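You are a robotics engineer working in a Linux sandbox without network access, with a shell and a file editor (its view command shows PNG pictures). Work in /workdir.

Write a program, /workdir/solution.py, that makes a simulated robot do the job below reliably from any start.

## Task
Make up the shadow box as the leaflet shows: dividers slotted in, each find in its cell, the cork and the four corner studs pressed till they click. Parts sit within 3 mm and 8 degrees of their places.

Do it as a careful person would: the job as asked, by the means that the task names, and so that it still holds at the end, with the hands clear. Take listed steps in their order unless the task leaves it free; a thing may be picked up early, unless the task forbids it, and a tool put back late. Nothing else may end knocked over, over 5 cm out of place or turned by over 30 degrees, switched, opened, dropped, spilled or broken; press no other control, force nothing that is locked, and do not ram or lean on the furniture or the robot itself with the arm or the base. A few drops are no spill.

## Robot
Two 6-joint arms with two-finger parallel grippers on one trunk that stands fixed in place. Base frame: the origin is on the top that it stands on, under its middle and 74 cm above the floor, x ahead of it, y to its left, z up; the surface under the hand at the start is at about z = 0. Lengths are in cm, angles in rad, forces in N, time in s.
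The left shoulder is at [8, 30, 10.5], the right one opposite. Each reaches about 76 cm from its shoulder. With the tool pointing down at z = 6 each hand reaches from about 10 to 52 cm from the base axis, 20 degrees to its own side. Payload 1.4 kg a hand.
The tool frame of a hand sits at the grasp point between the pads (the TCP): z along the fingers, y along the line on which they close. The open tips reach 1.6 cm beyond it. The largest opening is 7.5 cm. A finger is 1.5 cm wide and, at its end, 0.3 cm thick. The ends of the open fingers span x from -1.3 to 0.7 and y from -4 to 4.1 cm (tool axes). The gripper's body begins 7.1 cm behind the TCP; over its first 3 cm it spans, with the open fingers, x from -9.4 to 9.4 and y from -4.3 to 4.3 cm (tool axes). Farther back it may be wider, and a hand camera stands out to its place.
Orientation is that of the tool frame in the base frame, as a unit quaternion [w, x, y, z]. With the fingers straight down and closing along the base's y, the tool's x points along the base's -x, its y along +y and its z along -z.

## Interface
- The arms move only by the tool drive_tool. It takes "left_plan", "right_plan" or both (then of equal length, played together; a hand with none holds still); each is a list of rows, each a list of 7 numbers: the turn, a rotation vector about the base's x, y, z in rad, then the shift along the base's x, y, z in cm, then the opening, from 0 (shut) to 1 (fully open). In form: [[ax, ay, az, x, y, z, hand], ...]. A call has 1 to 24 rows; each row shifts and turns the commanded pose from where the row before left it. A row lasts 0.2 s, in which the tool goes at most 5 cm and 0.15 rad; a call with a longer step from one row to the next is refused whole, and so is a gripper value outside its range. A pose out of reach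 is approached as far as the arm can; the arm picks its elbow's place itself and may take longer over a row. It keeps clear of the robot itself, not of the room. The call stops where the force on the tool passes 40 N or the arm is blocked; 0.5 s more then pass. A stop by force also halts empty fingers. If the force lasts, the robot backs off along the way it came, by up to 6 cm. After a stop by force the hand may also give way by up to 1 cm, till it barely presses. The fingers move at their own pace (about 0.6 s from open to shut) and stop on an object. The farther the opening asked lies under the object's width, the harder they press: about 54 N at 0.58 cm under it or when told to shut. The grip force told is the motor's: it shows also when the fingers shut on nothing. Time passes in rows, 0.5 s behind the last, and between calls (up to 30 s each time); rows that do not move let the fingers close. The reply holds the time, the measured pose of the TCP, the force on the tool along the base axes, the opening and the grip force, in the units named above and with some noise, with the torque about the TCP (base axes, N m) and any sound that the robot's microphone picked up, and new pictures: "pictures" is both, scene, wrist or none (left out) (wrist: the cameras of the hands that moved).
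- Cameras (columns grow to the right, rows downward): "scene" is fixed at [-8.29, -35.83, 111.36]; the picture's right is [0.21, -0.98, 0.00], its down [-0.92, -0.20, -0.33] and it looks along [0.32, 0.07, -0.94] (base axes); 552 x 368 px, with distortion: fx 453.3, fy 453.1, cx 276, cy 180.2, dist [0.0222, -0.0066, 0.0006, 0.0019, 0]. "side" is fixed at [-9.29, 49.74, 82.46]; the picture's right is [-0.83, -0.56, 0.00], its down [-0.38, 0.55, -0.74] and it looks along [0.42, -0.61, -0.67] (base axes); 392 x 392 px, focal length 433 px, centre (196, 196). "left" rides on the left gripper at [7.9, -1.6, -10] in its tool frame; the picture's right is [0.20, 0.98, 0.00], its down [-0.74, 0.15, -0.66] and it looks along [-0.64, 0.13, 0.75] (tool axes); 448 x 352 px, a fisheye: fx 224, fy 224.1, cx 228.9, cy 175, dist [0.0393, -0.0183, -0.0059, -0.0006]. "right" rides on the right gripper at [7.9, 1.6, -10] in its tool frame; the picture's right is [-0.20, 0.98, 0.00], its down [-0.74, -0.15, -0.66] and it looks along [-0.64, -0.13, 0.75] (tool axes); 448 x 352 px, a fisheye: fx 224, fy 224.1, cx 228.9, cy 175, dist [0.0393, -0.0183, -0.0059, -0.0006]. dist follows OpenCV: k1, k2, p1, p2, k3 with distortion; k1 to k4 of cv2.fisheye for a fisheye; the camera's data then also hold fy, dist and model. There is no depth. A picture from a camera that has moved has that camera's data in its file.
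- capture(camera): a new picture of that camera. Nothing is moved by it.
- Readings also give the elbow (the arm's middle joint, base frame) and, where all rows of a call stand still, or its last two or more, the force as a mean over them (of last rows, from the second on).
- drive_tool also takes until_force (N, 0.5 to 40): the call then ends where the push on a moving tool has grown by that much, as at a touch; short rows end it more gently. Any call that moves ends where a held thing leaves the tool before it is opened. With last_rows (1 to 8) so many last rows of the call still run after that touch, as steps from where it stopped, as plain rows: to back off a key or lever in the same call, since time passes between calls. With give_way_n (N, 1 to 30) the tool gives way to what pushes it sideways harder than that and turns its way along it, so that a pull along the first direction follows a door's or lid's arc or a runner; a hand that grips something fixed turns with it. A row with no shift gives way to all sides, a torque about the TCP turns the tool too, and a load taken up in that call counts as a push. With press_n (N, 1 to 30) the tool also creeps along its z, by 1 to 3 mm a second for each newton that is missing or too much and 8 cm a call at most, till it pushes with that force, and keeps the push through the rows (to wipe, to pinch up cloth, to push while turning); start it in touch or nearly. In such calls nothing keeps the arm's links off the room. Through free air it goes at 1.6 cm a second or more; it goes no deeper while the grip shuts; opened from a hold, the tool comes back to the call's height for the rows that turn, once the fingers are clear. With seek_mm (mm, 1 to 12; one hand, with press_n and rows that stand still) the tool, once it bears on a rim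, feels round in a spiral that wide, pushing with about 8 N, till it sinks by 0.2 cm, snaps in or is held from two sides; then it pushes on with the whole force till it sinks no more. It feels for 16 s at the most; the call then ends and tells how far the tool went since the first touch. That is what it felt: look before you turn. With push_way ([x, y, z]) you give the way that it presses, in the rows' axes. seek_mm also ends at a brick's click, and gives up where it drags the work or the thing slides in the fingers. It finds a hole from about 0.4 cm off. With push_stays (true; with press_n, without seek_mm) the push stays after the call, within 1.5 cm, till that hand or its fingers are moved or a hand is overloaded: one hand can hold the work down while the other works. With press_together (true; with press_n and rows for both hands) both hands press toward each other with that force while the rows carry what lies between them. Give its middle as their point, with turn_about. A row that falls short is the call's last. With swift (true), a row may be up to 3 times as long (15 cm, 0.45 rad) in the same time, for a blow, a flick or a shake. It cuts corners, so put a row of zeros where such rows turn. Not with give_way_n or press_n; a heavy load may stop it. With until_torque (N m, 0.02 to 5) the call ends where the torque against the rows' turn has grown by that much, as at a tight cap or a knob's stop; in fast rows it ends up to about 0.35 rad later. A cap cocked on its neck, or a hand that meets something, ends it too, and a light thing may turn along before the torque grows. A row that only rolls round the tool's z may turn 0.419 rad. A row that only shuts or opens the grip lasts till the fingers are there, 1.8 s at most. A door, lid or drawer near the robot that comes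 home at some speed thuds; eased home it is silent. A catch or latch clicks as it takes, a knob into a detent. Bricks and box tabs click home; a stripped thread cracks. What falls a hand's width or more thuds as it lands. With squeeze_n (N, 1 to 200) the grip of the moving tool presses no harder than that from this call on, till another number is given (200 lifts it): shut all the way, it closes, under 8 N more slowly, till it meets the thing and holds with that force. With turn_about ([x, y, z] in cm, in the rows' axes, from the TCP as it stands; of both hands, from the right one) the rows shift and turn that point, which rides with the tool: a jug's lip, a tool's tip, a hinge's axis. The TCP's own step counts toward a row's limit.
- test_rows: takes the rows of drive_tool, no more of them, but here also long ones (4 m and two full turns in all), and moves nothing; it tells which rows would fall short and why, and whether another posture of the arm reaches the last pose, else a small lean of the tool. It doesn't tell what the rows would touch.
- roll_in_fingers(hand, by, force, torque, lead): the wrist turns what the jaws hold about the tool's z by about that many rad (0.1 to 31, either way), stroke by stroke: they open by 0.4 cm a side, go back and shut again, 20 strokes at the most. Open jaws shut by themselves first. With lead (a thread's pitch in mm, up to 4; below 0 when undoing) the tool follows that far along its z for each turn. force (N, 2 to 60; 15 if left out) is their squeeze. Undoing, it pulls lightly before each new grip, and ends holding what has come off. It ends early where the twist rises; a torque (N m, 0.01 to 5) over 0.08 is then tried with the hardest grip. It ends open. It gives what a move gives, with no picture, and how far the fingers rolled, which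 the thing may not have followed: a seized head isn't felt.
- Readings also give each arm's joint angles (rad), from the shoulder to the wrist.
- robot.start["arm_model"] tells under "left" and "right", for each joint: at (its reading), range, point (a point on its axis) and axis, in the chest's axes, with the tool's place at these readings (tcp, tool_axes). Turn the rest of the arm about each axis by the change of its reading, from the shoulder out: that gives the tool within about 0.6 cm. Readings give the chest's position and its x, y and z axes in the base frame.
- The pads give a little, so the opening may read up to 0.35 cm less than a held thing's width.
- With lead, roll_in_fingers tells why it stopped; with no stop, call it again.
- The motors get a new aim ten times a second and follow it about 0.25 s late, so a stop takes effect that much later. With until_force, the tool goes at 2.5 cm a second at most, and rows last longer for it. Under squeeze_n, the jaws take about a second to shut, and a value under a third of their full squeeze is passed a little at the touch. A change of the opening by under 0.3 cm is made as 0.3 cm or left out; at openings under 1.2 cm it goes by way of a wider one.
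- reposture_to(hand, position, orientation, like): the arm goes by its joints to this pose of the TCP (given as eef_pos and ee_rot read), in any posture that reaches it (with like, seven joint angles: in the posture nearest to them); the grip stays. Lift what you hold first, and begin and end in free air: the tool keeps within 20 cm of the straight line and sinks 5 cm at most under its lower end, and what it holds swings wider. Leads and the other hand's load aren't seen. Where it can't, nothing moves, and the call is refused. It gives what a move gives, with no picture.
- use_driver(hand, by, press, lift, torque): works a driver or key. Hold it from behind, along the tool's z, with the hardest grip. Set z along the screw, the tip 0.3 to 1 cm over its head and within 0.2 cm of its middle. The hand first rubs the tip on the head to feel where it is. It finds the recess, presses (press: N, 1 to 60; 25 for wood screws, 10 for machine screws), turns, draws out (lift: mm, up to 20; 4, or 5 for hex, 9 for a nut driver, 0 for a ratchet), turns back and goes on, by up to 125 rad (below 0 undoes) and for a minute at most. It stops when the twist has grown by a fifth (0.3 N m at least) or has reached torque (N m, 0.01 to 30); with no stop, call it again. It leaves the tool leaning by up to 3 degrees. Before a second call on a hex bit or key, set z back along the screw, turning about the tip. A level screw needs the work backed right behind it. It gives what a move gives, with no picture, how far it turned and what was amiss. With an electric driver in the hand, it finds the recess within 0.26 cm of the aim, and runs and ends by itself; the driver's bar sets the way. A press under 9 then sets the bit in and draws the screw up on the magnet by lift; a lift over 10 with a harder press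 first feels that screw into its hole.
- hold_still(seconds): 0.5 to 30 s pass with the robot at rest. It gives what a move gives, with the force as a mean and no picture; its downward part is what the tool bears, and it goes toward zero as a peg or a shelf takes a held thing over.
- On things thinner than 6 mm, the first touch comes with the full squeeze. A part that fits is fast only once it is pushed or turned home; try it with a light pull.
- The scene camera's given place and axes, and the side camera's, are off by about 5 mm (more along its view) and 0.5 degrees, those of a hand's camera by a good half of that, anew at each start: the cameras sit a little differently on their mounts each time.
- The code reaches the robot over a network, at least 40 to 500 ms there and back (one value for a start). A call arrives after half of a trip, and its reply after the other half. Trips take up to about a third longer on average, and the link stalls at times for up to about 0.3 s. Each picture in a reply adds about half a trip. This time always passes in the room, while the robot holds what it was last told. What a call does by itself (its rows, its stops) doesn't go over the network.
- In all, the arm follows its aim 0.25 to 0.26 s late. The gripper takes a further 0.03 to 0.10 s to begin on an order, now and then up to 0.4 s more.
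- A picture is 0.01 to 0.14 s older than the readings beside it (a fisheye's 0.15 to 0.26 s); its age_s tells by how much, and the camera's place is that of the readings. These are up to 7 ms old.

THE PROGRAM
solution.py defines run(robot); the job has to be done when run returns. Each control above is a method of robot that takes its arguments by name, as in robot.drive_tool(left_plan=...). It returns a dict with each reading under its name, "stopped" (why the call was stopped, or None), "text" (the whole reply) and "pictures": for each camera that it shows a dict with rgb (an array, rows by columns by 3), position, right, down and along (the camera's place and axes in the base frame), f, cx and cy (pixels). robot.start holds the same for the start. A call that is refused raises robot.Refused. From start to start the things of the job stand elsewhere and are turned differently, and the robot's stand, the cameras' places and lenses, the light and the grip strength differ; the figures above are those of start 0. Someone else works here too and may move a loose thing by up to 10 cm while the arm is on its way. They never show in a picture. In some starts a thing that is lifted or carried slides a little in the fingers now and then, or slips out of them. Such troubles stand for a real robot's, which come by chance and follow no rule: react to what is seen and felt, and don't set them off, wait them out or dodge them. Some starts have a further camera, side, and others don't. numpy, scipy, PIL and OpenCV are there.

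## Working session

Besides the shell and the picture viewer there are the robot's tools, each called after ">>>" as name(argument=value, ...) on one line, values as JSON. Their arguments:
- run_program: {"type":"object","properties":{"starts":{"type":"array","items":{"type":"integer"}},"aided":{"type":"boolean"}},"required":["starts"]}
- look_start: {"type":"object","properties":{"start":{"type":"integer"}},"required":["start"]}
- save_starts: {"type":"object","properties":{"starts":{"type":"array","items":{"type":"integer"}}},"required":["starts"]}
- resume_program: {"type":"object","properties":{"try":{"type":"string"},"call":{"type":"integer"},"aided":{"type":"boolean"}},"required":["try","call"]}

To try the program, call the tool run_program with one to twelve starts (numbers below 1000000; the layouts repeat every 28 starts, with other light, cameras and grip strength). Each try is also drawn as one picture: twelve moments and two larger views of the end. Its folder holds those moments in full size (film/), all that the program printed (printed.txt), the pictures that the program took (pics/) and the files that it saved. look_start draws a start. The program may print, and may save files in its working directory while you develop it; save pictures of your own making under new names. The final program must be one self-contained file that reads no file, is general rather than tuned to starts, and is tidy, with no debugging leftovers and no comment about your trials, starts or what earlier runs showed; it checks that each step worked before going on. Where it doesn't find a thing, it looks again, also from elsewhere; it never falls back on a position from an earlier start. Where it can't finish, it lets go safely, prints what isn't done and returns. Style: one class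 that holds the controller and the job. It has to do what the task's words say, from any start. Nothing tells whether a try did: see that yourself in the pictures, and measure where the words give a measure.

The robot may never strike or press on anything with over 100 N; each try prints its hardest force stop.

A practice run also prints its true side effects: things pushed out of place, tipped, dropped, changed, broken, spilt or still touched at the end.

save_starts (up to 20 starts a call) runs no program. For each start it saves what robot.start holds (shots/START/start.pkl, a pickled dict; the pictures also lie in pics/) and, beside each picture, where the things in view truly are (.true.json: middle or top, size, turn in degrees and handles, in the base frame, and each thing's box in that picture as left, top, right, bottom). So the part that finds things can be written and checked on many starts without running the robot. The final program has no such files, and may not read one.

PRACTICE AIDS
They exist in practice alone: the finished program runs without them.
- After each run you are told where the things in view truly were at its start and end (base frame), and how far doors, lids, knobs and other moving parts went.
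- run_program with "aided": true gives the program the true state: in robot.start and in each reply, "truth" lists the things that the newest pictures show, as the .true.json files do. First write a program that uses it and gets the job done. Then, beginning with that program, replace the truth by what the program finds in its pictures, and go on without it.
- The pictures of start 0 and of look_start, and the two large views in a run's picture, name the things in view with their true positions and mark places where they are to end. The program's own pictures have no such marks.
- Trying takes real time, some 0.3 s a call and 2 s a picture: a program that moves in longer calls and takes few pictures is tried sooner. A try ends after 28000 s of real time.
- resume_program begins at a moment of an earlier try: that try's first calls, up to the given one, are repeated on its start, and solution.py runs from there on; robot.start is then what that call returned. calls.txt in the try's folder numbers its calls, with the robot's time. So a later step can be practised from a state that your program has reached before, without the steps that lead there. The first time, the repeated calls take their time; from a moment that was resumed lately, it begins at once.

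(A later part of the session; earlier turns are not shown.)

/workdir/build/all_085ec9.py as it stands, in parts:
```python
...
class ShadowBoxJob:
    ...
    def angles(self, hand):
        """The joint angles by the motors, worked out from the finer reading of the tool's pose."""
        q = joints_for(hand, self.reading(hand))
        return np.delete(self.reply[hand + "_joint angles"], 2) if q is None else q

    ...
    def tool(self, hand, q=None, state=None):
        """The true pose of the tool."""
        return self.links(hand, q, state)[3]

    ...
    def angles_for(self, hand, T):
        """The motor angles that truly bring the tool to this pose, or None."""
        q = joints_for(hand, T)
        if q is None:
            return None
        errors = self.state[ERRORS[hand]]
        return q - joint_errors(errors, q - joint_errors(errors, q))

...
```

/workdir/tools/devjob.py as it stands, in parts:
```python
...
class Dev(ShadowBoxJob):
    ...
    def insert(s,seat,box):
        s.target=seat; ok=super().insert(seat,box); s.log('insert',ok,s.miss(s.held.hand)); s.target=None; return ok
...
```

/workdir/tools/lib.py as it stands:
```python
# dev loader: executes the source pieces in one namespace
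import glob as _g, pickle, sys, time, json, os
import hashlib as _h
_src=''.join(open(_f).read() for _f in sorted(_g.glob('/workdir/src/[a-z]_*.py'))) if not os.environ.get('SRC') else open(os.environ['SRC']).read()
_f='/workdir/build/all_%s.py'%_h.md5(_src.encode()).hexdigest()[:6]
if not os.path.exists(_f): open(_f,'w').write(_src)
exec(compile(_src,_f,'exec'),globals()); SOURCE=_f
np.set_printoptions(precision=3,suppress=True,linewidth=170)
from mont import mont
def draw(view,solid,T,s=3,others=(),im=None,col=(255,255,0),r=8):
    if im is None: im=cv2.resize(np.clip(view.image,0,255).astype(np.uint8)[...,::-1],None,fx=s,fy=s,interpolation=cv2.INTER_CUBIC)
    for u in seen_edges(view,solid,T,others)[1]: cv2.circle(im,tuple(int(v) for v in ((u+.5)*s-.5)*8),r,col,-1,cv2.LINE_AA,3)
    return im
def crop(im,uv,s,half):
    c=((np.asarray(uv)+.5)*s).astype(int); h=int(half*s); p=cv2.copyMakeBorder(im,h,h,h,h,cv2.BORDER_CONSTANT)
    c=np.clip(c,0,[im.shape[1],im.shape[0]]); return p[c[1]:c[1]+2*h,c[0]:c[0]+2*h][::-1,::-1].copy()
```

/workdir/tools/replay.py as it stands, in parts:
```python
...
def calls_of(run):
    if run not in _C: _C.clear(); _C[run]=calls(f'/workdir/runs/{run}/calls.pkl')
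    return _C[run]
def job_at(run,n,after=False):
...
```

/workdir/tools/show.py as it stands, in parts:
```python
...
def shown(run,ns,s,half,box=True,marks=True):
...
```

View /workdir/v/a.png

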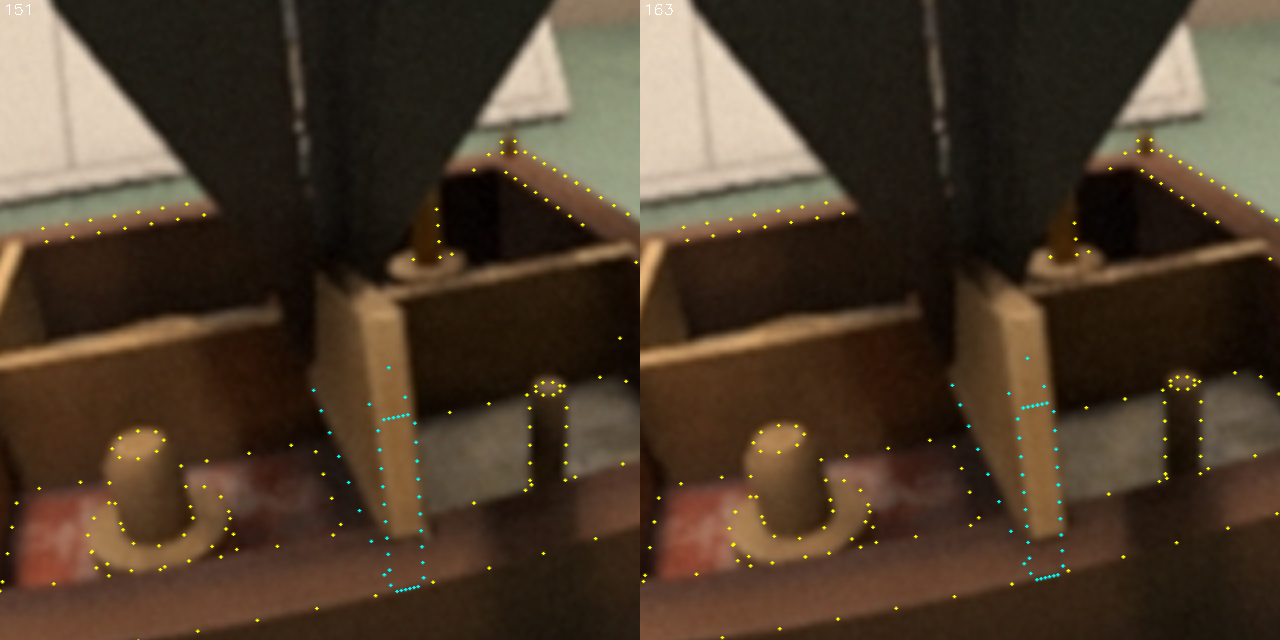

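```bash
cd /workdir; cat > tools/lg.sh <<'E'
#!/bin/bash
# lg.sh RUN from to
awk -v a=$2 -v b=$3 '{n=substr($1,2)+0; if (n>=a && n<=b) print}' /workdir/runs/$1/log.txt | cut -c1-${4:-130}
E
chmod +x tools/lg.sh; for r in 024_start74 024_start76 024_start60; do echo $r; grep -n "PLAN short\|insert \(True\|False\)" runs/$r/log.txt | grep -v glide | head -9 | cut -c1-140; done; tools/lg.sh 024_start74 128 150;  tools/lg.sh 024_start76 82 102
```

```text
024_start74
21:#73 t188 insert True miss [-0.09 -0.13 -0.21] 6
26:#76 t192 PLAN short divider left lean 0 cost 1.9 w0.4/2.4 lead 0 gap 10.3 from [27 18] to [26 -5] 
44:#96 t230 insert True miss [0.12 0.01 0.14] -1
49:#99 t234 PLAN short divider left lean 10 cost 2.3 w0.4/2.4 lead 0 gap 14.4 from [31 18] to [25 -11] 
67:#120 t274 insert True miss [0.06 0.01 0.10] -5
72:#123 t278 PLAN short divider right lean 30 cost 3.0 w0.4/2.4 lead 0 gap 19.4 from [36 18] to [25 -17] 
205:#284 t638 insert False miss [-0.57 0.03 1.49] 13
217:#294 t656 PLAN short divider right lean 0 cost 0.9 w0.4/2.4 lead 0 gap 10.7 from [40 -32] to [25 -17] 
235:#314 t690 insert True miss [0.10 -0.01 0.05] 1
024_start76
21:#71 t190 insert True miss [-0.13 -0.02 -0.12] -0
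26:#74 t195 PLAN short divider right lean 10 cost 1.1 w0.4/2.4 lead 0 gap 8.5 from [21 13] to [22 -20] 
163:#224 t525 insert False miss [-0.29 0.01 1.29] 5
175:#234 t544 PLAN short divider right lean 0 cost 0.9 w0.4/2.4 lead 0 gap 12.1 from [33 -48] to [22 -20] 
198:#263 t601 insert True miss [0.03 -0.01 -0.15] 1
203:#266 t605 PLAN short divider right lean 10 cost 1.8 w0.4/2.4 lead 0 gap 12.2 from [25 13] to [22 -14] 
210:#282 t636 PLAN short divider left lean 0 cost 1.8 w0.4/2.4 lead 0 gap 9.9 from [25 13] to [23 -8] 
227:#304 t681 insert True miss [-0.22 0.01 -0.09] -2
232:#307 t686 PLAN short divider left lean 10 cost 2.1 w0.4/2.4 lead 0 gap 12.8 from [30 13] to [23 -14] 
024_start60
23:#70 t176 insert True miss [-0.22 0.13 0.42] 8
28:#73 t179 PLAN short divider left lean 0 cost 1.2 w0.4/2.4 lead 0 gap 9.5 from [26 23] to [16 -2] 
152:#222 t479 insert False miss [-0.57 -0.49 2.56] -7
164:#232 t494 PLAN short divider left lean 0 cost 1.2 w0.4/2.4 lead 0 gap 5.2 from [21 23] to [16 -2] 
264:#369 t769 insert False miss [-1.49 -0.66 2.46] -10
278:#381 t789 PLAN short divider left lean 0 cost 1.1 w0.4/2.4 lead 0 gap 17.3 from [39 26] to [15 -2] 
371:#504 t1038 insert False miss [-0.93 -0.39 3.05] -4
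383:#514 t1054 PLAN short divider left lean 0 cost 1.0 w0.4/2.4 lead 0 gap 10.7 from [39 26] to [16 -2] 
488:#652 t1329 insert False miss [-0.80 -0.22 2.65] -7
#128 t291  measure short divider 0.88 [0.05 0.09 0.08 0.00]
#130 t296  settle True n 2 err [0.14 0.07 0.12] 
#133 t300  settle True n 2 err [-0.07 -0.02 0.02] 
#134 t302  close True 0.29 59.0 [0.00 0.00 0.07]
#135 t304  glide rise  err [0.10 -0.03 0.02] F [-1 -2 -2] 
#135 t304  held merit 0.91 n 44 [0.08 -0.02 -0.04] [-1 2 6]  
#135 t304 pick True
#137 t308  box share 0.87 n 467 [0.26 0.01 0.06] [-5 -1 -10]
#137 t308  held merit 0.81 n 39 [-0.04 0.01 -0.00] [3 -11 2]  
#138 t311  settle True n 1 err [-0.05 0.12 0.12] miss [0.05 -0.14 3.06] 0
#139 t311  box share 0.84 n 406 [0.04 -0.06 0.02] [-3 0 -1]
#139 t311  held merit 0.79 n 38 [-0.02 0.00 0.00] [0 -5 4]  miss [-0.02 -0.12 3.10] 1
#142 t317  settle True n 3 err [-0.02 -0.03 -0.02] miss [0.03 0.04 2.75] -6
#143 t319  glide insert  err [-0.03 -0.02 0.58] F [-5 2 9] miss [0.03 0.04 2.31] -3
#144 t321  glide work_in 3 err [-0.12 -0.02 0.76] F [-2 -0 12] miss [0.12 0.03 2.27] -1
#145 t326  WIGGLE work_in miss [-0.03 -0.07 1.84] 5
#146 t327  glide work_in 5 err [0.12 0.08 0.46] F [0 -1 10] miss [-0.11 -0.12 1.51] 3
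#147 t332  WIGGLE work_in miss [-0.21 -0.13 1.35] -0
#148 t334  glide work_in 7 err [0.17 0.07 0.73] F [1 -1 14] miss [-0.18 -0.12 1.30] 2
#149 t336  glide ease  err [0.17 -0.05 0.10] F [-2 -2 0] miss [-0.38 -0.08 1.41] -2
#150 t336  box share 0.88 n 343 [-0.05 -0.08 0.00] [-3 1 1]
#150 t336  held merit 0.50 n 24 [0.07 0.00 -0.04] [-1 0 3]  miss [-0.34 -0.01 1.42] -1
#82 t210  close True 0.3 56.5 [-0.01 0.00 0.13]
#83 t212  glide rise  err [-0.05 -0.21 -0.46] F [-1 -1 -0] 
#83 t212  held merit 0.58 n 29 [0.11 -0.02 -0.01] [1 7 4]  
#83 t212 pick True
#85 t217  box share 0.82 n 529 [0.14 0.03 -0.14] [-12 -4 -5]
#85 t217  held merit 0.84 n 41 [-0.07 -0.02 -0.01] [1 -10 -1]  
#86 t220  settle True n 1 err [-0.17 -0.07 0.01] miss [0.18 0.08 2.93] -0
#87 t220  box share 0.81 n 469 [0.01 -0.06 -0.06] [-9 0 1]
#87 t220  held merit 0.83 n 40 [0.03 0.01 0.01] [2 8 -0]  miss [0.16 0.12 2.91] -4
#90 t227  settle True n 3 err [0.00 0.00 0.01] miss [-0.01 0.02 2.79] -2
#91 t228  glide insert  err [-0.06 0.03 0.33] F [0 1 5] miss [0.05 -0.04 2.07] -1
#92 t230  glide work_in 3 err [-0.06 0.02 0.72] F [1 -1 12] miss [0.06 -0.03 1.99] -1
#93 t235  WIGGLE work_in miss [0.06 -0.05 1.67] -4
#94 t236  glide work_in 5 err [0.01 0.03 0.58] F [2 -1 12] miss [-0.00 -0.08 1.44] -2
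#95 t242  WIGGLE work_in miss [-0.14 -0.05 1.17] 0
#96 t243  glide work_in 7 err [0.13 0.02 0.76] F [2 -2 18] miss [-0.15 -0.07 1.15] -0
#97 t244  glide ease  err [0.08 -0.02 0.06] F [-1 -1 2] miss [-0.22 -0.06 1.21] -2
#98 t244  box share 0.80 n 426 [-0.03 -0.09 -0.09] [-7 0 1]
#98 t244  held merit 0.48 n 22 [-0.15 -0.00 0.03] [-1 4 18]  miss [-0.42 -0.02 1.24] 16
#102 t254  settle True n 4 err [-0.03 -0.01 -0.03] miss [0.02 0.01 2.76] 0
```

```bash
cd /workdir/tools; cat > /tmp/s.py <<'E'
import sys; sys.path.insert(0,'/workdir/tools')
from show import *
ims=shown('024_start57',[139,151],3,75)+shown('024_start74',[139,150],3,75)+shown('024_start76',[87,98],3,75)
cv2.imwrite('/workdir/v/a.png',np.vstack([np.hstack(ims[0::2]),np.hstack(ims[1::2])]))
E
python /tmp/s.py
```

```text
(no output)
```

View /workdir/v/a.png

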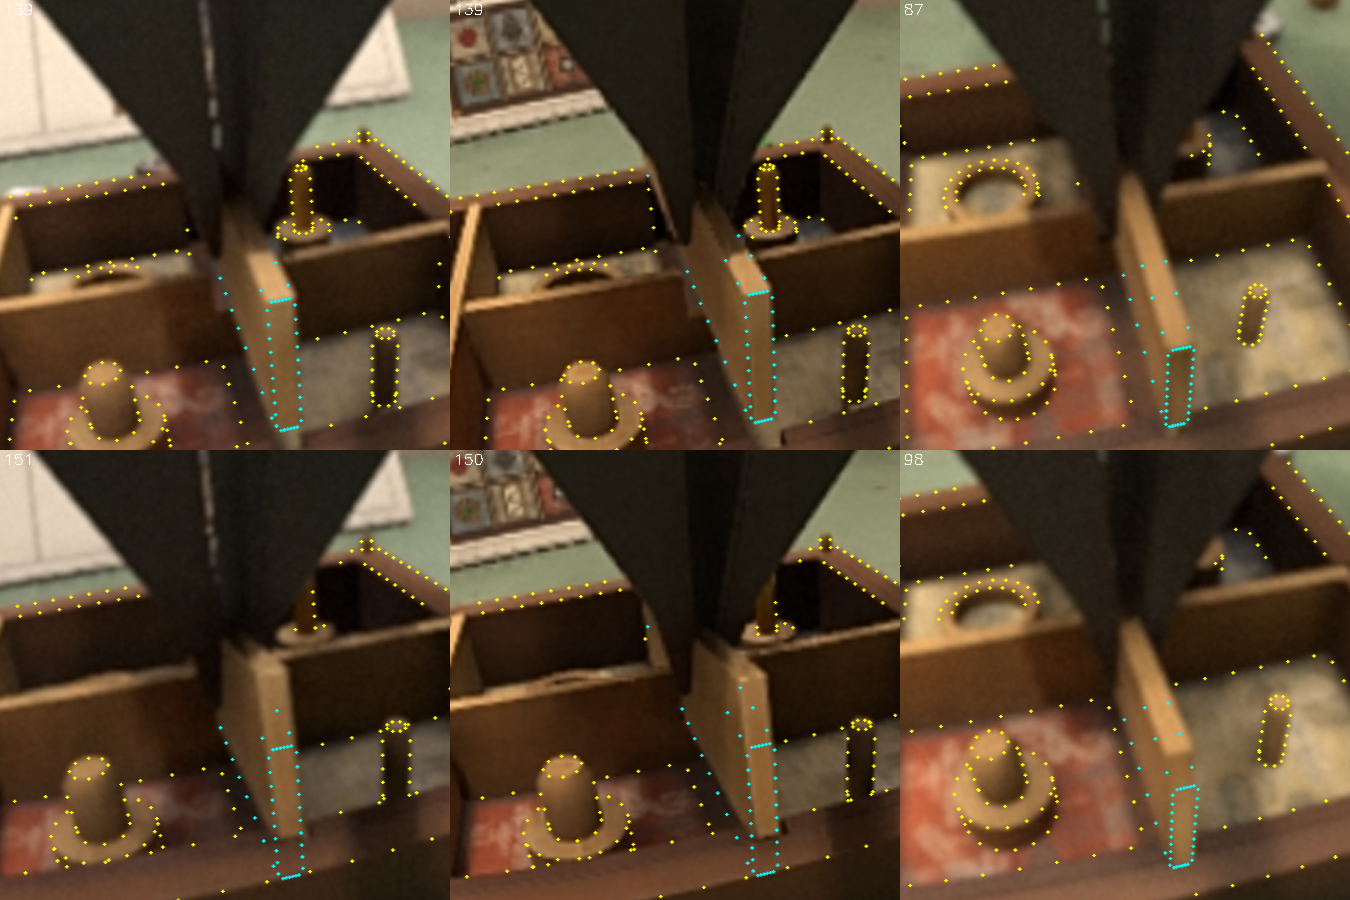

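```bash
cd /workdir; tools/lg.sh 024_start60 52 100 | cut -c1-120; echo; grep -n "PLAN bottle" runs/024_start57/log.txt; tools/lg.sh 024_start57 309 335
```

```text
#52 t137  measure long divider 0.81 [0.21 0.01 0.18 -0.01]
#53 t140  settle True n 1 err [0.04 -0.03 -0.09] 
#55 t142  settle True n 1 err [-0.03 -0.04 0.03] 
#56 t143  close True 0.3 53.2 [-0.01 0.00 0.02]
#57 t145  glide rise  err [0.03 0.23 -0.17] F [0 0 -1] 
#57 t145  held merit 0.43 n 50 [0.00 0.00 0.00] [0 0 0]  
#57 t145 pick True
#59 t150  box share 0.39 n 211 [0.01 0.43 0.37] [18 13 -12]
#59 t150  box share 0.78 n 421 [-0.02 0.63 0.20] [13 -10 -44]
#59 t150  box share 0.78 n 421 [0.03 0.03 0.11] [10 -10 -1]
#59 t150  held merit 0.64 n 64 [-0.39 -0.04 -0.12] [-2 50 14] SLID 
#61 t157  settle True n 2 err [0.02 0.13 0.28] miss [0.01 0.14 3.52] -2
#62 t157  box share 0.80 n 407 [-0.13 -0.17 0.07] [8 -10 4]
#62 t157  held merit 0.66 n 61 [0.00 -0.00 -0.00] [1 -3 -5] SLID miss [-0.16 -0.06 3.53] -12
#67 t167  settle True n 5 err [-0.41 0.20 -0.25] miss [-0.51 0.10 2.81] 3
#68 t169  glide insert  err [-0.28 0.17 0.50] F [-0 1 7] miss [-0.35 0.07 1.92] 3
#69 t171  glide work_in 3 err [-0.29 0.21 0.76] F [-3 2 13] miss [-0.36 0.10 1.86] 4
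#70 t176  WIGGLE work_in miss [-0.22 0.13 0.42] 8
#70 t176 insert True miss [-0.22 0.13 0.42] 8
#71 t177  glide ease  err [0.04 -0.04 0.04] F [-2 -0 3] 
#73 t179  glide rise  err [0.05 0.02 -1.08] F [-1 0 -2] 
#73 t179  box share 0.80 n 366 [-0.03 -0.03 0.12] [11 -7 5]
#73 t179 SEATED long divider rating 0.72 share 0.72 n 113 [-0.15 0.09 -0.02] [52 4 -1]
#73 t179 PLAN short divider left lean 0 cost 1.2 w0.4/2.4 lead 0 gap 9.5 from [26 23] to [16 -2] 
#75 t184  measure short divider 0.85 [0.40 0.01 -0.19 -0.00]
#77 t188  settle True n 2 err [0.11 -0.01 -0.13] 
#79 t190  settle True n 1 err [-0.03 0.01 -0.06] 
#80 t192  close True 0.29 53.3 [-0.02 0.00 0.03]
#81 t194  glide rise  err [-0.18 0.13 -0.34] F [0 0 -2] 
#81 t194  held merit 0.67 n 43 [-0.07 -0.02 -0.02] [2 11 2]  
#81 t194 pick True
#83 t197  box share 0.85 n 544 [0.19 0.11 0.05] [13 -12 -7]
#83 t197  held merit 0.72 n 39 [0.02 -0.02 0.01] [-1 -3 -6]  
#84 t200  settle True n 1 err [0.17 -0.08 0.26] miss [-0.05 -0.23 3.21] 5
#85 t200  box share 0.85 n 546 [-0.00 -0.06 0.02] [11 -11 1]
#85 t200  held merit 0.70 n 36 [-0.01 -0.01 -0.00] [1 2 -2]  miss [-0.17 -0.10 3.23] -1
#90 t210  settle True n 5 err [0.13 0.00 0.00] miss [0.03 -0.12 2.79] 2
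#91 t211  glide insert  err [0.04 0.02 0.71] F [-1 0 3] miss [0.02 -0.03 2.45] 2
#91 t211  BLOCKED excess -0.03 miss [0.02 -0.03 2.45] 2
#92 t211  box share 0.86 n 521 [0.06 0.07 -0.03] [11 -11 -1]
#92 t211  held merit 0.74 n 40 [0.08 -0.01 0.02] [-1 -6 0]  miss [0.17 -0.06 2.48] 3
#96 t219  settle True n 4 err [0.00 0.05 0.04] miss [0.07 0.01 2.81] -3
#97 t221  glide insert  err [-0.03 0.07 0.46] F [0 0 4] miss [0.05 0.06 2.20] -5
#98 t222  glide work_in 3 err [-0.04 0.13 0.26] F [-0 1 4] miss [0.09 0.08 1.68] -0
#99 t224  glide work_in 3 err [-0.02 0.16 0.34] F [-1 2 4] miss [0.12 0.07 1.23] -0
#100 t228  WIGGLE work_in miss [0.11 0.15 1.05] -2

239:#309 t614 PLAN bottle right lean 20 cost 1.5 w2.0/4.0 lead 0 gap 17.5 from [41 3] to [30 -14] 
249:#325 t643 PLAN bottle left lean 20 cost 1.6 w2.0/4.0 lead 0 gap 17.7 from [41 3] to [30 -14] 
255:#333 t660 PLAN bottle left lean 20 cost 1.6 w2.0/4.0 lead 0 gap 16.7 from [40 5] to [30 -14] 
262:#340 t675 PLAN bottle right lean 20 cost 1.6 w2.0/4.0 lead 0 gap 18.3 from [40 7] to [30 -14] 
269:#353 t709 PLAN bottle left lean 20 cost 1.6 w2.0/4.0 lead 0 gap 17.2 from [40 7] to [30 -14] 
276:#356 t719 PLAN bottle right lean 20 cost 1.6 w2.0/4.0 lead 0 gap 17.8 from [39 5] to [30 -14] 
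283:#368 t745 PLAN bottle left lean 20 cost 1.6 w2.0/4.0 lead 0 gap 17.5 from [41 6] to [30 -14] 
#309 t614  glide rise  err [-0.14 -0.13 -0.43] F [-1 -0 -1] 
#309 t614  box share 0.86 n 445 [-0.02 -0.11 -0.04] [-5 0 2]
#309 t614 SEATED short divider rating 0.75 share 0.75 n 31 [0.00 -0.07 0.00] [-10 0 -5]
#309 t614 PLAN bottle right lean 20 cost 1.5 w2.0/4.0 lead 0 gap 17.5 from [41 3] to [30 -14] 
#311 t618  measure bottle 0.73 [0.12 0.25 -0.19 -0.00]
#311 t618  measure corner stud 1.00 [0.03 0.10 0.00 0.00]
#316 t627  settle True n 5 err [-0.87 -0.86 -0.88] 
#317 t629  glide feel_table  err [-1.01 -0.75 0.48] F [-2 -1 7] 
#317 t629  table -0.07
#322 t638  settle True n 5 err [-1.00 -0.80 -0.89] 
#323 t640  close False 0.0 29.4 
#325 t643  glide rise  err [-0.85 -0.88 -1.24] F [1 1 -1] 
#325 t643 pick False
#325 t643 PLAN bottle left lean 20 cost 1.6 w2.0/4.0 lead 0 gap 17.7 from [41 3] to [30 -14] 
#329 t652  measure bottle 0.48 [-1.59 2.00 -0.08 -0.00]
#329 t652  measure corner stud 1.00 [0.16 -0.35 0.05 -0.00]
#329 t652 LOOK_AGAIN
#333 t660   look_again -> None
#333 t660 pick False
#333 t660 PLAN bottle left lean 20 cost 1.6 w2.0/4.0 lead 0 gap 16.7 from [40 5] to [30 -14] 
```

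```bash
cd /workdir/tools; cat replay.py; cat dev.py | head -60; cat > /tmp/s.py <<'E'
import sys; sys.path.insert(0,'/workdir/tools')
from replay import *
C=calls_of('024_start57')
for n in range(309,326):
    name,args,r=C[n]
    pl=args.get('right_plan')
    print(n,name,None if pl is None else (len(pl),np.round(np.sum(pl,0)[:6],3)),r.get('right_eef_pos'),r.get('right_joint angles'),r.get('right_force'),r.get('stopped'))
E
python /tmp/s.py
```

```text
# helpers to look at recorded runs with the job's state from the snapshots
from dev import *
import glob,re
def snaps(run): return sorted((int(re.search(r'snap_(\d+)',f).group(1)),f) for f in glob.glob(f'/workdir/runs/{run}/snap_*'))
_C={}
def calls_of(run):
    if run not in _C: _C.clear(); _C[run]=calls(f'/workdir/runs/{run}/calls.pkl')
    return _C[run]
def job_at(run,n,after=False):
    C=calls_of(run); S=snaps(run); f=([f for m,f in S if m>=n] or [S[-1][1]])[0] if after else [f for m,f in S if m<n][-1]
    job=ShadowBoxJob(Record(start=C[0][2])); d=pickle.load(open(f,'rb')); job.__dict__.update(d)
    for p in job.parts:
        k=[k for k in KINDS if k.name==p.kind.name][0]
        if p.seat is not None: p.seat=min(k.goals,key=lambda g:norm(g[:2,3]-p.seat[:2,3]))
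        p.kind=k
    if job.held and isinstance(job.held.part,int): job.held.part=job.parts[job.held.part]
    return job
def view_at(job,run,n):
    C=calls_of(run); m=n
    while 'time' not in C[m][2]: m-=1
    job.reply=C[m][2]
    while not C[n][2].get('pictures'): n-=1
    name,p=list(C[n][2]['pictures'].items())[0]; return job.view_of(name,p)
def log_of(run):
    out=[]; kind=hand=None
    for l in open(f'/workdir/runs/{run}/log.txt'):
        m=re.match(r'#(\d+) t\d+ +(.*)',l)
        if not m: continue
        p=re.match(r'PLAN (.*) (left|right) lean',m.group(2))
        if p: kind=[k for k in KINDS if k.name==p.group(1)][0]; hand=p.group(2)
        out.append((int(m.group(1)),m.group(2),kind,hand))
    return out
def fits_of(run): return calls(f'/workdir/runs/{run}/fits.pkl')
# dev helpers: recording robot wrapper and replay
from lib import *
class Rec:
    """wraps the robot, logs calls and replies (with pictures) to calls.pkl"""
    def __init__(s,robot):
        s.r=robot; s.Refused=robot.Refused; s.f=open('calls.pkl','wb'); s.start=robot.start; s.n=0; s.truth={}
        pickle.dump(('start',{},robot.start),s.f); s.f.flush()
    def __getattr__(s,name):
        def call(**k):
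            r=getattr(s.r,name)(**k); s.n+=1; pickle.dump((name,k,r),s.f); s.f.flush(); return r
        return call
def calls(path):
    f=open(path,'rb'); out=[]
    while True:
        try: out.append(pickle.load(f))
        except (EOFError,pickle.UnpicklingError): return out
class Fake:
    """kinematic stand-in that returns the start pictures"""
    class Refused(Exception): pass
    def __init__(s,n):
        s.start=pickle.load(open(f'/workdir/shots/{n}/start.pkl','rb')); s.pics=dict(s.start['pictures']); s.d=dict(s.start); s.t=0
        s.T={h:pose_from_reading(s.d[h+'_eef_pos'],s.d[h+'_ee_rot']) for h in HANDS}
    def drive_tool(s,pictures=None,**k):
        from scipy.spatial.transform import Rotation as R
        for h in HANDS:
            for r in k.get(h+'_plan',[]):
                assert norm(r[:3])<=.15 and norm(r[3:6])<=5
                T=s.T[h].copy(); T[:3,:3]=pose(turn=r[:3])[:3,:3]@T[:3,:3]; T[:3,3]+=r[3:6]; s.T[h]=T; s.t+=.2
                if joint_margin(joints_for(h,T))<0: print('LIMIT',h,joints_for(h,T))
            s.d[h+'_eef_pos']=s.T[h][:3,3].tolist(); s.d[h+'_ee_rot']=np.roll(R.from_matrix(s.T[h][:3,:3]).as_quat(),1).tolist()
        s.t+=.8
        return {**s.d,'time':s.t,'stopped':None,'text':'','pictures':dict(s.pics) if pictures else {}}
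    def capture(s,camera): return {'pictures':dict(s.pics)}
class Replay:
    """returns the recorded replies in order, whatever is asked"""
    class Refused(Exception): pass
        s.c=calls(path); s.start=s.c[0][2]; s.i=0
    def __getattr__(s,name):
        def call(**k):
            s.i+=1
            assert s.c[s.i][0]==name,(s.i,s.c[s.i][0],name)
            return s.c[s.i][2]
        return call
def load_views(run):
    """a job with all recorded pictures as views (uncalibrated)"""
    R=Replay(f'/workdir/runs/{run}/calls.pkl'); job=ShadowBoxJob(R); job.views=[]
    for i,(name,k,r) in enumerate(R.c):
        if name!='capture': job.reply=r
        for n,p in (r.get('pictures') or {}).items():
            v=job.view_of(n,p); v.call=i; v.name=n; v.truth=r.get('truth'); v.reply=job.reply; job.views.append(v)
    job.calls=R.c
    return job
def bgr(view): return np.clip(view.image,0,255).astype(np.uint8)[...,::-1].copy()
def calibrated(run,fresh=False):
    job=load_views(run); f=f'/workdir/runs/{run}/cal.pkl'
    if os.path.exists(f) and not fresh: job.state,job.covariance,job.leaflet,job.table=pickle.load(open(f,'rb'))
    else:
        allv=job.views; job.views=allv[:23]; job.map_room(); box=find_box(job.views); job.state[BOX_STATE]=*box[:2,3],yaw_of(box),0
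        job.views=allv; job.calibrate(); job.views=allv[:23]; job.map_room(); job.views=allv
309 drive_tool (6, array([ 0.002,  0.001, -0.   , -0.099,  0.032,  4.116])) [24.72, -15.62, 7.29] [0.52, 0.012, 0.0, 2.026, 1.098, 1.527, 0.597] [-0.6, -0.2, -0.7] None
310 test_rows (9, array([ 0.152, -0.393,  0.83 , 15.577, 18.678, -4.737])) None None None None
311 drive_tool (10, array([ 0.151, -0.393,  0.83 , 15.529, 18.632,  1.449])) [40.37, 3.0, 9.09] [0.749, 0.621, 0.0, 1.15, 0.981, 1.518, -0.012] [-2.1, -1.7, -1.4] None
312 drive_tool (7, array([ 0.006,  0.015,  0.007, -0.904,  2.159, -6.466])) [39.4, 5.37, 2.79] [0.796, 0.686, 0.0, 1.295, 0.771, 1.525, 0.024] [0.8, -0.2, 0.3] None
313 drive_tool (6, array([-0.029,  0.02 , -0.003,  0.431, -1.483, -0.195])) [39.82, 3.9, 2.73] [0.768, 0.689, 0.0, 1.285, 0.815, 1.517, 0.0] [-0.9, 0.4, 0.7] None
314 drive_tool (6, array([ 0.   , -0.009,  0.002,  0.098,  0.131,  0.023])) [39.96, 4.16, 2.74] [0.771, 0.691, 0.0, 1.283, 0.805, 1.52, -0.003] [0.4, 0.5, 1.6] None
315 drive_tool (6, array([-0.003,  0.   , -0.003, -0.004, -0.072, -0.011])) [39.86, 3.98, 2.56] [0.773, 0.691, 0.0, 1.288, 0.806, 1.529, -0.002] [-1.6, -1.0, -0.3] None
316 drive_tool (6, array([ 0.001,  0.003, -0.001, -0.01 , -0.021, -0.002])) [39.83, 3.9, 2.46] [0.77, 0.693, 0.0, 1.29, 0.805, 1.522, 0.002] [-1.1, -1.4, -0.9] None
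317 drive_tool (5, array([-0.004,  0.   ,  0.   , -0.059, -0.03 , -1.669])) [39.69, 4.01, 2.17] [0.773, 0.691, 0.0, 1.306, 0.789, 1.522, 0.002] [-2.2, -1.4, 6.6] None
318 drive_tool (6, array([-0.   ,  0.   , -0.   ,  0.034,  0.032,  1.484])) [39.87, 3.99, 2.55] [0.771, 0.695, 0.0, 1.283, 0.81, 1.527, 0.003] [1.8, 0.7, 0.7] None
319 drive_tool (6, array([ 0.004, -0.003,  0.003,  0.092,  0.076,  0.021])) [39.93, 4.12, 2.35] [0.773, 0.695, 0.0, 1.292, 0.794, 1.525, 0.0] [0.4, 0.7, -0.4] None
320 drive_tool (6, array([-0.002,  0.006, -0.004, -0.049, -0.14 , -0.022])) [39.9, 3.87, 2.37] [0.77, 0.693, 0.0, 1.295, 0.799, 1.524, 0.0] [-1.6, -0.6, -0.1] None
321 drive_tool (6, array([-0.   , -0.   ,  0.   , -0.049,  0.048, -0.001])) [39.93, 3.98, 2.53] [0.77, 0.693, 0.0, 1.288, 0.803, 1.525, 0.003] [-0.3, 0.2, -0.5] None
322 drive_tool (6, array([ 0.   , -0.001,  0.002, -0.012,  0.026,  0.002])) [39.74, 4.0, 2.27] [0.773, 0.693, 0.0, 1.299, 0.796, 1.524, 0.0] [0.5, 1.5, 1.6] None
323 drive_tool (2, array([0., 0., 0., 0., 0., 0.])) [39.85, 3.96, 2.27] [0.77, 0.695, 0.0, 1.293, 0.798, 1.52, -0.002] [1.1, 1.8, 1.4] None
324 drive_tool (1, array([0., 0., 0., 0., 0., 0.])) [39.8, 3.91, 2.28] [0.77, 0.695, 0.0, 1.293, 0.803, 1.52, -0.002] [-1.4, -0.8, 0.1] None
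325 drive_tool (4, array([-0.025,  0.03 , -0.001, -0.905, -1.008,  4.977])) [38.92, 2.98, 6.83] [0.768, 0.668, 0.0, 1.148, 1.019, 1.518, -0.003] [0.6, 1.2, -1.0] None
```

```bash
cd /workdir; cat src/b_arm.py; cat > /tmp/s.py <<'E'
import sys; sys.path.insert(0,'/workdir/tools')
from replay import *
run='024_start57'; C=calls_of(run)
job=job_at(run,312); print(job.lag)
for n in range(311,318):
    job.reply=C[n][2]; print(n,job.angles('right').round(3),job.tool('right')[:3,3].round(2), job.angles_for('right',job.tool('right')).round(3))
E
python /tmp/s.py
```

```text
# ------------------------------------------------------------------------------------------------ arm

SHOULDER = {"left": np.array([6, 30, 10.5]), "right": np.array([6, -30, 10.5])}
MIRROR = {"left": np.diag([1.0, -1, 1, 1]), "right": np.eye(4)}
JOINT_LOW = np.array([-2.583, -1.536, 0.035, -1.536, 0.035, -2.059])
JOINT_HIGH = np.array([3.019, 2.059, 3.054, 1.536, 3.107, 2.059])
JOINT_STIFFNESS = np.array([8000, 8000, 6500, 750, 1000, 1000])  # N cm per rad
UPPER_ARM, FOREARM, WRIST = 26.4, np.array([-6, 0, 24.5]), 7.4
TCP_FROM_WRIST = np.array([4.4, 0, 16.63])
CAMERA_MOUNT = pose_from_axes((7.88, 1.63, -10), [(-0.203, 0.9792, 0), (-0.7384, -0.153, -0.6568),
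                                                  (-0.6431, -0.1334, 0.754)])
CAMERA = {"right": CAMERA_MOUNT, "left": MIRROR["left"] @ CAMERA_MOUNT @ np.diag([-1.0, 1, 1, 1])}
FULL_OPENING = 7.5
TIP = 1.6  # how far the fingertips reach beyond the TCP
QUARTER_TURN = pose(turn=(-np.pi / 2, 0, 0))


def forward(hand, q):
    """The poses of the upper arm, the forearm, the wrist and the tool at these joint angles."""
    upper = pose(turn=(0, 0, q[0])) @ pose((2, 0, 0), (0, q[1], 0))
    fore = upper @ pose((0, 0, UPPER_ARM), (0, q[2], 0))
    wrist = fore @ pose(FOREARM, (0, q[3], 0))
    tool = wrist @ pose((0, 0, WRIST), (q[4], 0, 0)) @ pose(turn=(0, q[5], 0)) @ QUARTER_TURN @ pose(TCP_FROM_WRIST)
    return pose(SHOULDER[hand]) @ MIRROR[hand] @ np.array([upper, fore, wrist, tool]) @ MIRROR[hand]


def joints_for(hand, T):
    """The joint angles that give this tool pose, or None where it is too far."""
    T = MIRROR[hand] @ shifted(T, -SHOULDER[hand]) @ MIRROR[hand]
    wrist = apply(T, -TCP_FROM_WRIST)
    azimuth = np.arctan2(wrist[1], wrist[0])
    T = pose(turn=(0, 0, -azimuth)) @ T
    pitch, swing = np.arctan2(T[0, 2], T[2, 2]) % (2 * np.pi), np.arccos(np.clip(T[1, 2], -1, 1))
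    roll = (pose(turn=(0, pitch, 0)) @ pose(turn=(swing, 0, 0))).T[:3, :3] @ T[:3, 0]
    out, up = np.hypot(*wrist[:2]) - 2 - WRIST * np.sin(pitch), wrist[2] - WRIST * np.cos(pitch)
    length = norm(FOREARM)
    cosine = (out ** 2 + up ** 2 - UPPER_ARM ** 2 - length ** 2) / (2 * UPPER_ARM * length)
    if abs(cosine) > 1:
        return None
    bend = np.arccos(cosine)
    shoulder = np.arctan2(out, up) - np.arctan2(length * np.sin(bend), UPPER_ARM + length * cosine)
    elbow = bend - np.arctan2(FOREARM[0], FOREARM[2])
    return np.array([azimuth, shoulder, elbow, pitch - shoulder - elbow, swing, np.arctan2(-roll[2], roll[0])])


def joint_margin(q):
    """How far the joints are from their ends and the elbow from being stretched."""
    return -1.0 if q is None else min((q - JOINT_LOW).min(), (JOINT_HIGH - q).min(), q[2] - 0.45)


def joint_errors(errors, q):
    """How far the links stand from the motors' readings: six offsets and four sags under gravity."""
    upper, fore, hand = np.sin(np.cumsum(q[1:4]))
    return errors[:6] + [0, errors[6] * upper + errors[7] * fore, errors[8] * fore, errors[9] * hand, 0, 0]


def finger_points(opening, sections):
    """Corners of both fingers in the tool's axes; a section is (z, back x, thickness)."""
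    return np.array([[[(x, side * (opening / 2 + y), z) for x in (0.66, back) for y in (0, thickness)]
                      for z, back, thickness in sections] for side in (-1, 1)])


FINGER_SECTIONS = [(1.6, -0.5, 0.27), (0.7, -1.25, 0.39), (-0.3, -2.1, 0.56), (-1.25, -3.0, 0.73), (-3.2, -4.7, 1.55),
                   (-5.3, -6.4, 2.45), (-7.2, -8.0, 2.45)]
TIP_CORNERS = np.array([(0.63, 0, TIP), (-0.5, 0, TIP), (-3.0, 0, -1.25)])
# Spheres round the links: (index in forward(), x, y, z, radius).
LINK_SPHERES = np.array([(0, 0, 0, 3, 4.5), (0, 0, 0, 8, 4), (0, 0, 0, 13, 4), (0, 0, 0, 19, 4.2), (0, 0, 0, 26.4, 5),
                         (1, -6, 0, 3, 4.8), (1, -6, 0, 11, 3.8), (1, -6, 0, 18, 3.8),
                         (2, 0, 0, 0, 4.2), (2, 0, 0, 7.4, 4), (2, -6, 0, 7.7, 3.3), (3, -4.4, 0, -12, 3.5), (3, 3.5, 0, -11.5, 1.5),
                         *[(3, 9.2, y, -11.8, 1.8) for y in (-1.7, 1.7)],
                         *[(3, x, y, -8.2, 2.4) for x in (-7.4, -1) for y in (-2.6, 2.6)]])
HAND_SPHERES = LINK_SPHERES[:, 0] >= 2
FINGER_SPHERES = np.array([(x, y, z, radius) for y in (-1.7, 1.7) for x, z, radius in ((0, 0.3, 1.2), (-0.8, -3.2, 2.5), (-4, -5.2, 2.8))])
# The arms' feet and the mast: (x, y, z, radius).
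FIXED_SPHERES = np.array([*[(6, y, z, 4.8) for y in (-30, 30) for z in (2, 6.5, 11)], (0, 0, 1, 5.8), (0, 0, 6, 4.7),
                          *[(-0.37 * (z - 8), 0, z, 2.8) for z in range(12, 64, 4)]])
# The wider spheres by which the robot keeps its right hand clear of itself; 4 is the base, 5 and 6 are the fingers.
HAND_GUARD = np.array([
    *[(index, x, side * y, z, radius) for side, index in ((1, 5), (-1, 6)) for x, y, z, radius in (
        (-0.3, -0.05, 0.7, 2.3), (0, 0.85, -3.2, 2.3), (-4.4, -0.05, -5.7, 4.1), (0.1, 2.15, -5.9, 2), (-8.9, 2.25, -6.4, 1.8))],
    *[(3, x, side * y, -7.7, radius) for side in (1, -1) for x, y, radius in ((-0.7, 3.4, 2.2), (-7.6, 2.5, 3.2))],
    (3, 9.8, 1.6, -11.8, 1.6), (3, 9.2, 3.1, -11.4, 1.4), (3, 7.5, 1.3, -11.4, 2), (3, -4.6, 0, -13.2, 4.3),
    (2, 0.9, 0, 7.8, 3.6), (2, -6.4, 0, 6.7, 4.8), (2, 0.7, 0, -1.2, 4.3)])
BODY_GUARD = np.array([
    *[(4, x, side * y, z, radius) for side in (1, -1) for x, y, z, radius in (
        (6.4, 22.7, 4.3, 2.8), (5.9, 29.7, 4.7, 3.4), (6, 36.8, 4.3, 3.1), (6.1, 30, 10.2, 5.3))],
    (4, 0.3, 0, 3.5, 3.8), (4, 0, 0, 8.7, 2.2), (4, -1.3, 0, 13.7, 1.1), (4, -2.9, 0, 17.3, 1.7),
    *[(4, -0.37 * (z - 8), 0, z, 2.7) for z in range(22, 64, 4)],
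    (0, 0, 0, 2.4, 3.7), (0, 0, 0, 4.9, 3.7), *[(0, 0, 0, z, 3) for z in (8.5, 13, 18, 23)]])
PARKED = np.array([0, -0.35, 1.35, 0.5, np.pi / 2, 0])


def link_spheres(links, table=LINK_SPHERES):
    """The spheres round an arm whose links stand at these poses, as rows of (x, y, z, radius)."""
    frames = links[table[:, 0].astype(int)]
    return np.c_[np.einsum("nij,nj->ni", frames[:, :3, :3], table[:, 1:4]) + frames[:, :3, 3], table[:, 4]]


def finger_spheres(links):
    return np.c_[apply(links[3], FINGER_SPHERES[:, :3]), FINGER_SPHERES[:, 3]]


def sphere_gaps(some, others):
    return norm(some[:, None, :3] - others[:, :3], axis=2) - some[:, 3:] - others[:, 3]


def body_gaps(links):
    """The gaps from the spheres round the hand to those round the feet, the mast and its own upper arm."""
    arm = link_spheres(links)
    return sphere_gaps(np.vstack([arm[HAND_SPHERES], finger_spheres(links)]), np.vstack([FIXED_SPHERES, arm[LINK_SPHERES[:, 0] == 0]]))


def guard_gap(q, opening):
    """About how far an arm is from where the robot would refuse to take it."""
    links = forward("right", q)
    links = np.array([*links, np.eye(4), *[links[3] @ pose((0, side * opening / 2, 0)) for side in (1, -1)]])
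    return sphere_gaps(link_spheres(links, HAND_GUARD), link_spheres(links, BODY_GUARD)).min()


def finger_cloud(opening):
    """Points all over the lower part of both fingers, in the tool's axes."""
    sections = np.array(FINGER_SECTIONS)[::-1].T
    z = TIP - np.array([0, 0.3, 0.6, 1, 1.4, 1.9, 2.4, 3, 3.7, 4.5])
    x = np.linspace(0.66, np.interp(z, sections[0], sections[1]), 7)
    y = opening / 2 + np.outer([0, 1], np.interp(z, sections[0], sections[2]))
    return np.stack(np.broadcast_arrays(x[:, None], np.r_[y, -y], z), -1).reshape(-1, 3)


{'left': array([-0.003, -0.003,  0.   , -0.004, -0.006, -0.006]), 'right': array([ 0.038,  0.036, -0.035,  0.003, -0.002,  0.035])}
311 [ 0.748  0.621  1.151  0.979  1.518 -0.013] [40.65  1.46  8.56] [ 0.748  0.621  1.151  0.979  1.518 -0.013]
312 [0.797 0.686 1.295 0.771 1.527 0.025] [39.72  3.79  2.24] [0.797 0.686 1.295 0.771 1.527 0.025]
313 [0.768 0.69  1.283 0.815 1.518 0.002] [40.09  2.33  2.21] [0.768 0.69  1.283 0.815 1.518 0.002]
314 [ 0.771  0.692  1.281  0.805  1.52  -0.002] [40.24  2.58  2.21] [ 0.771  0.692  1.281  0.805  1.52  -0.002]
315 [0.772 0.692 1.286 0.807 1.528 0.   ] [40.14  2.4   2.05] [0.772 0.692 1.286 0.807 1.528 0.   ]
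316 [0.769 0.692 1.292 0.804 1.521 0.001] [40.1   2.32  1.94] [0.769 0.692 1.292 0.804 1.521 0.001]
317 [0.772 0.69  1.307 0.788 1.521 0.003] [39.96  2.43  1.65] [0.772 0.69  1.307 0.788 1.521 0.003]
```

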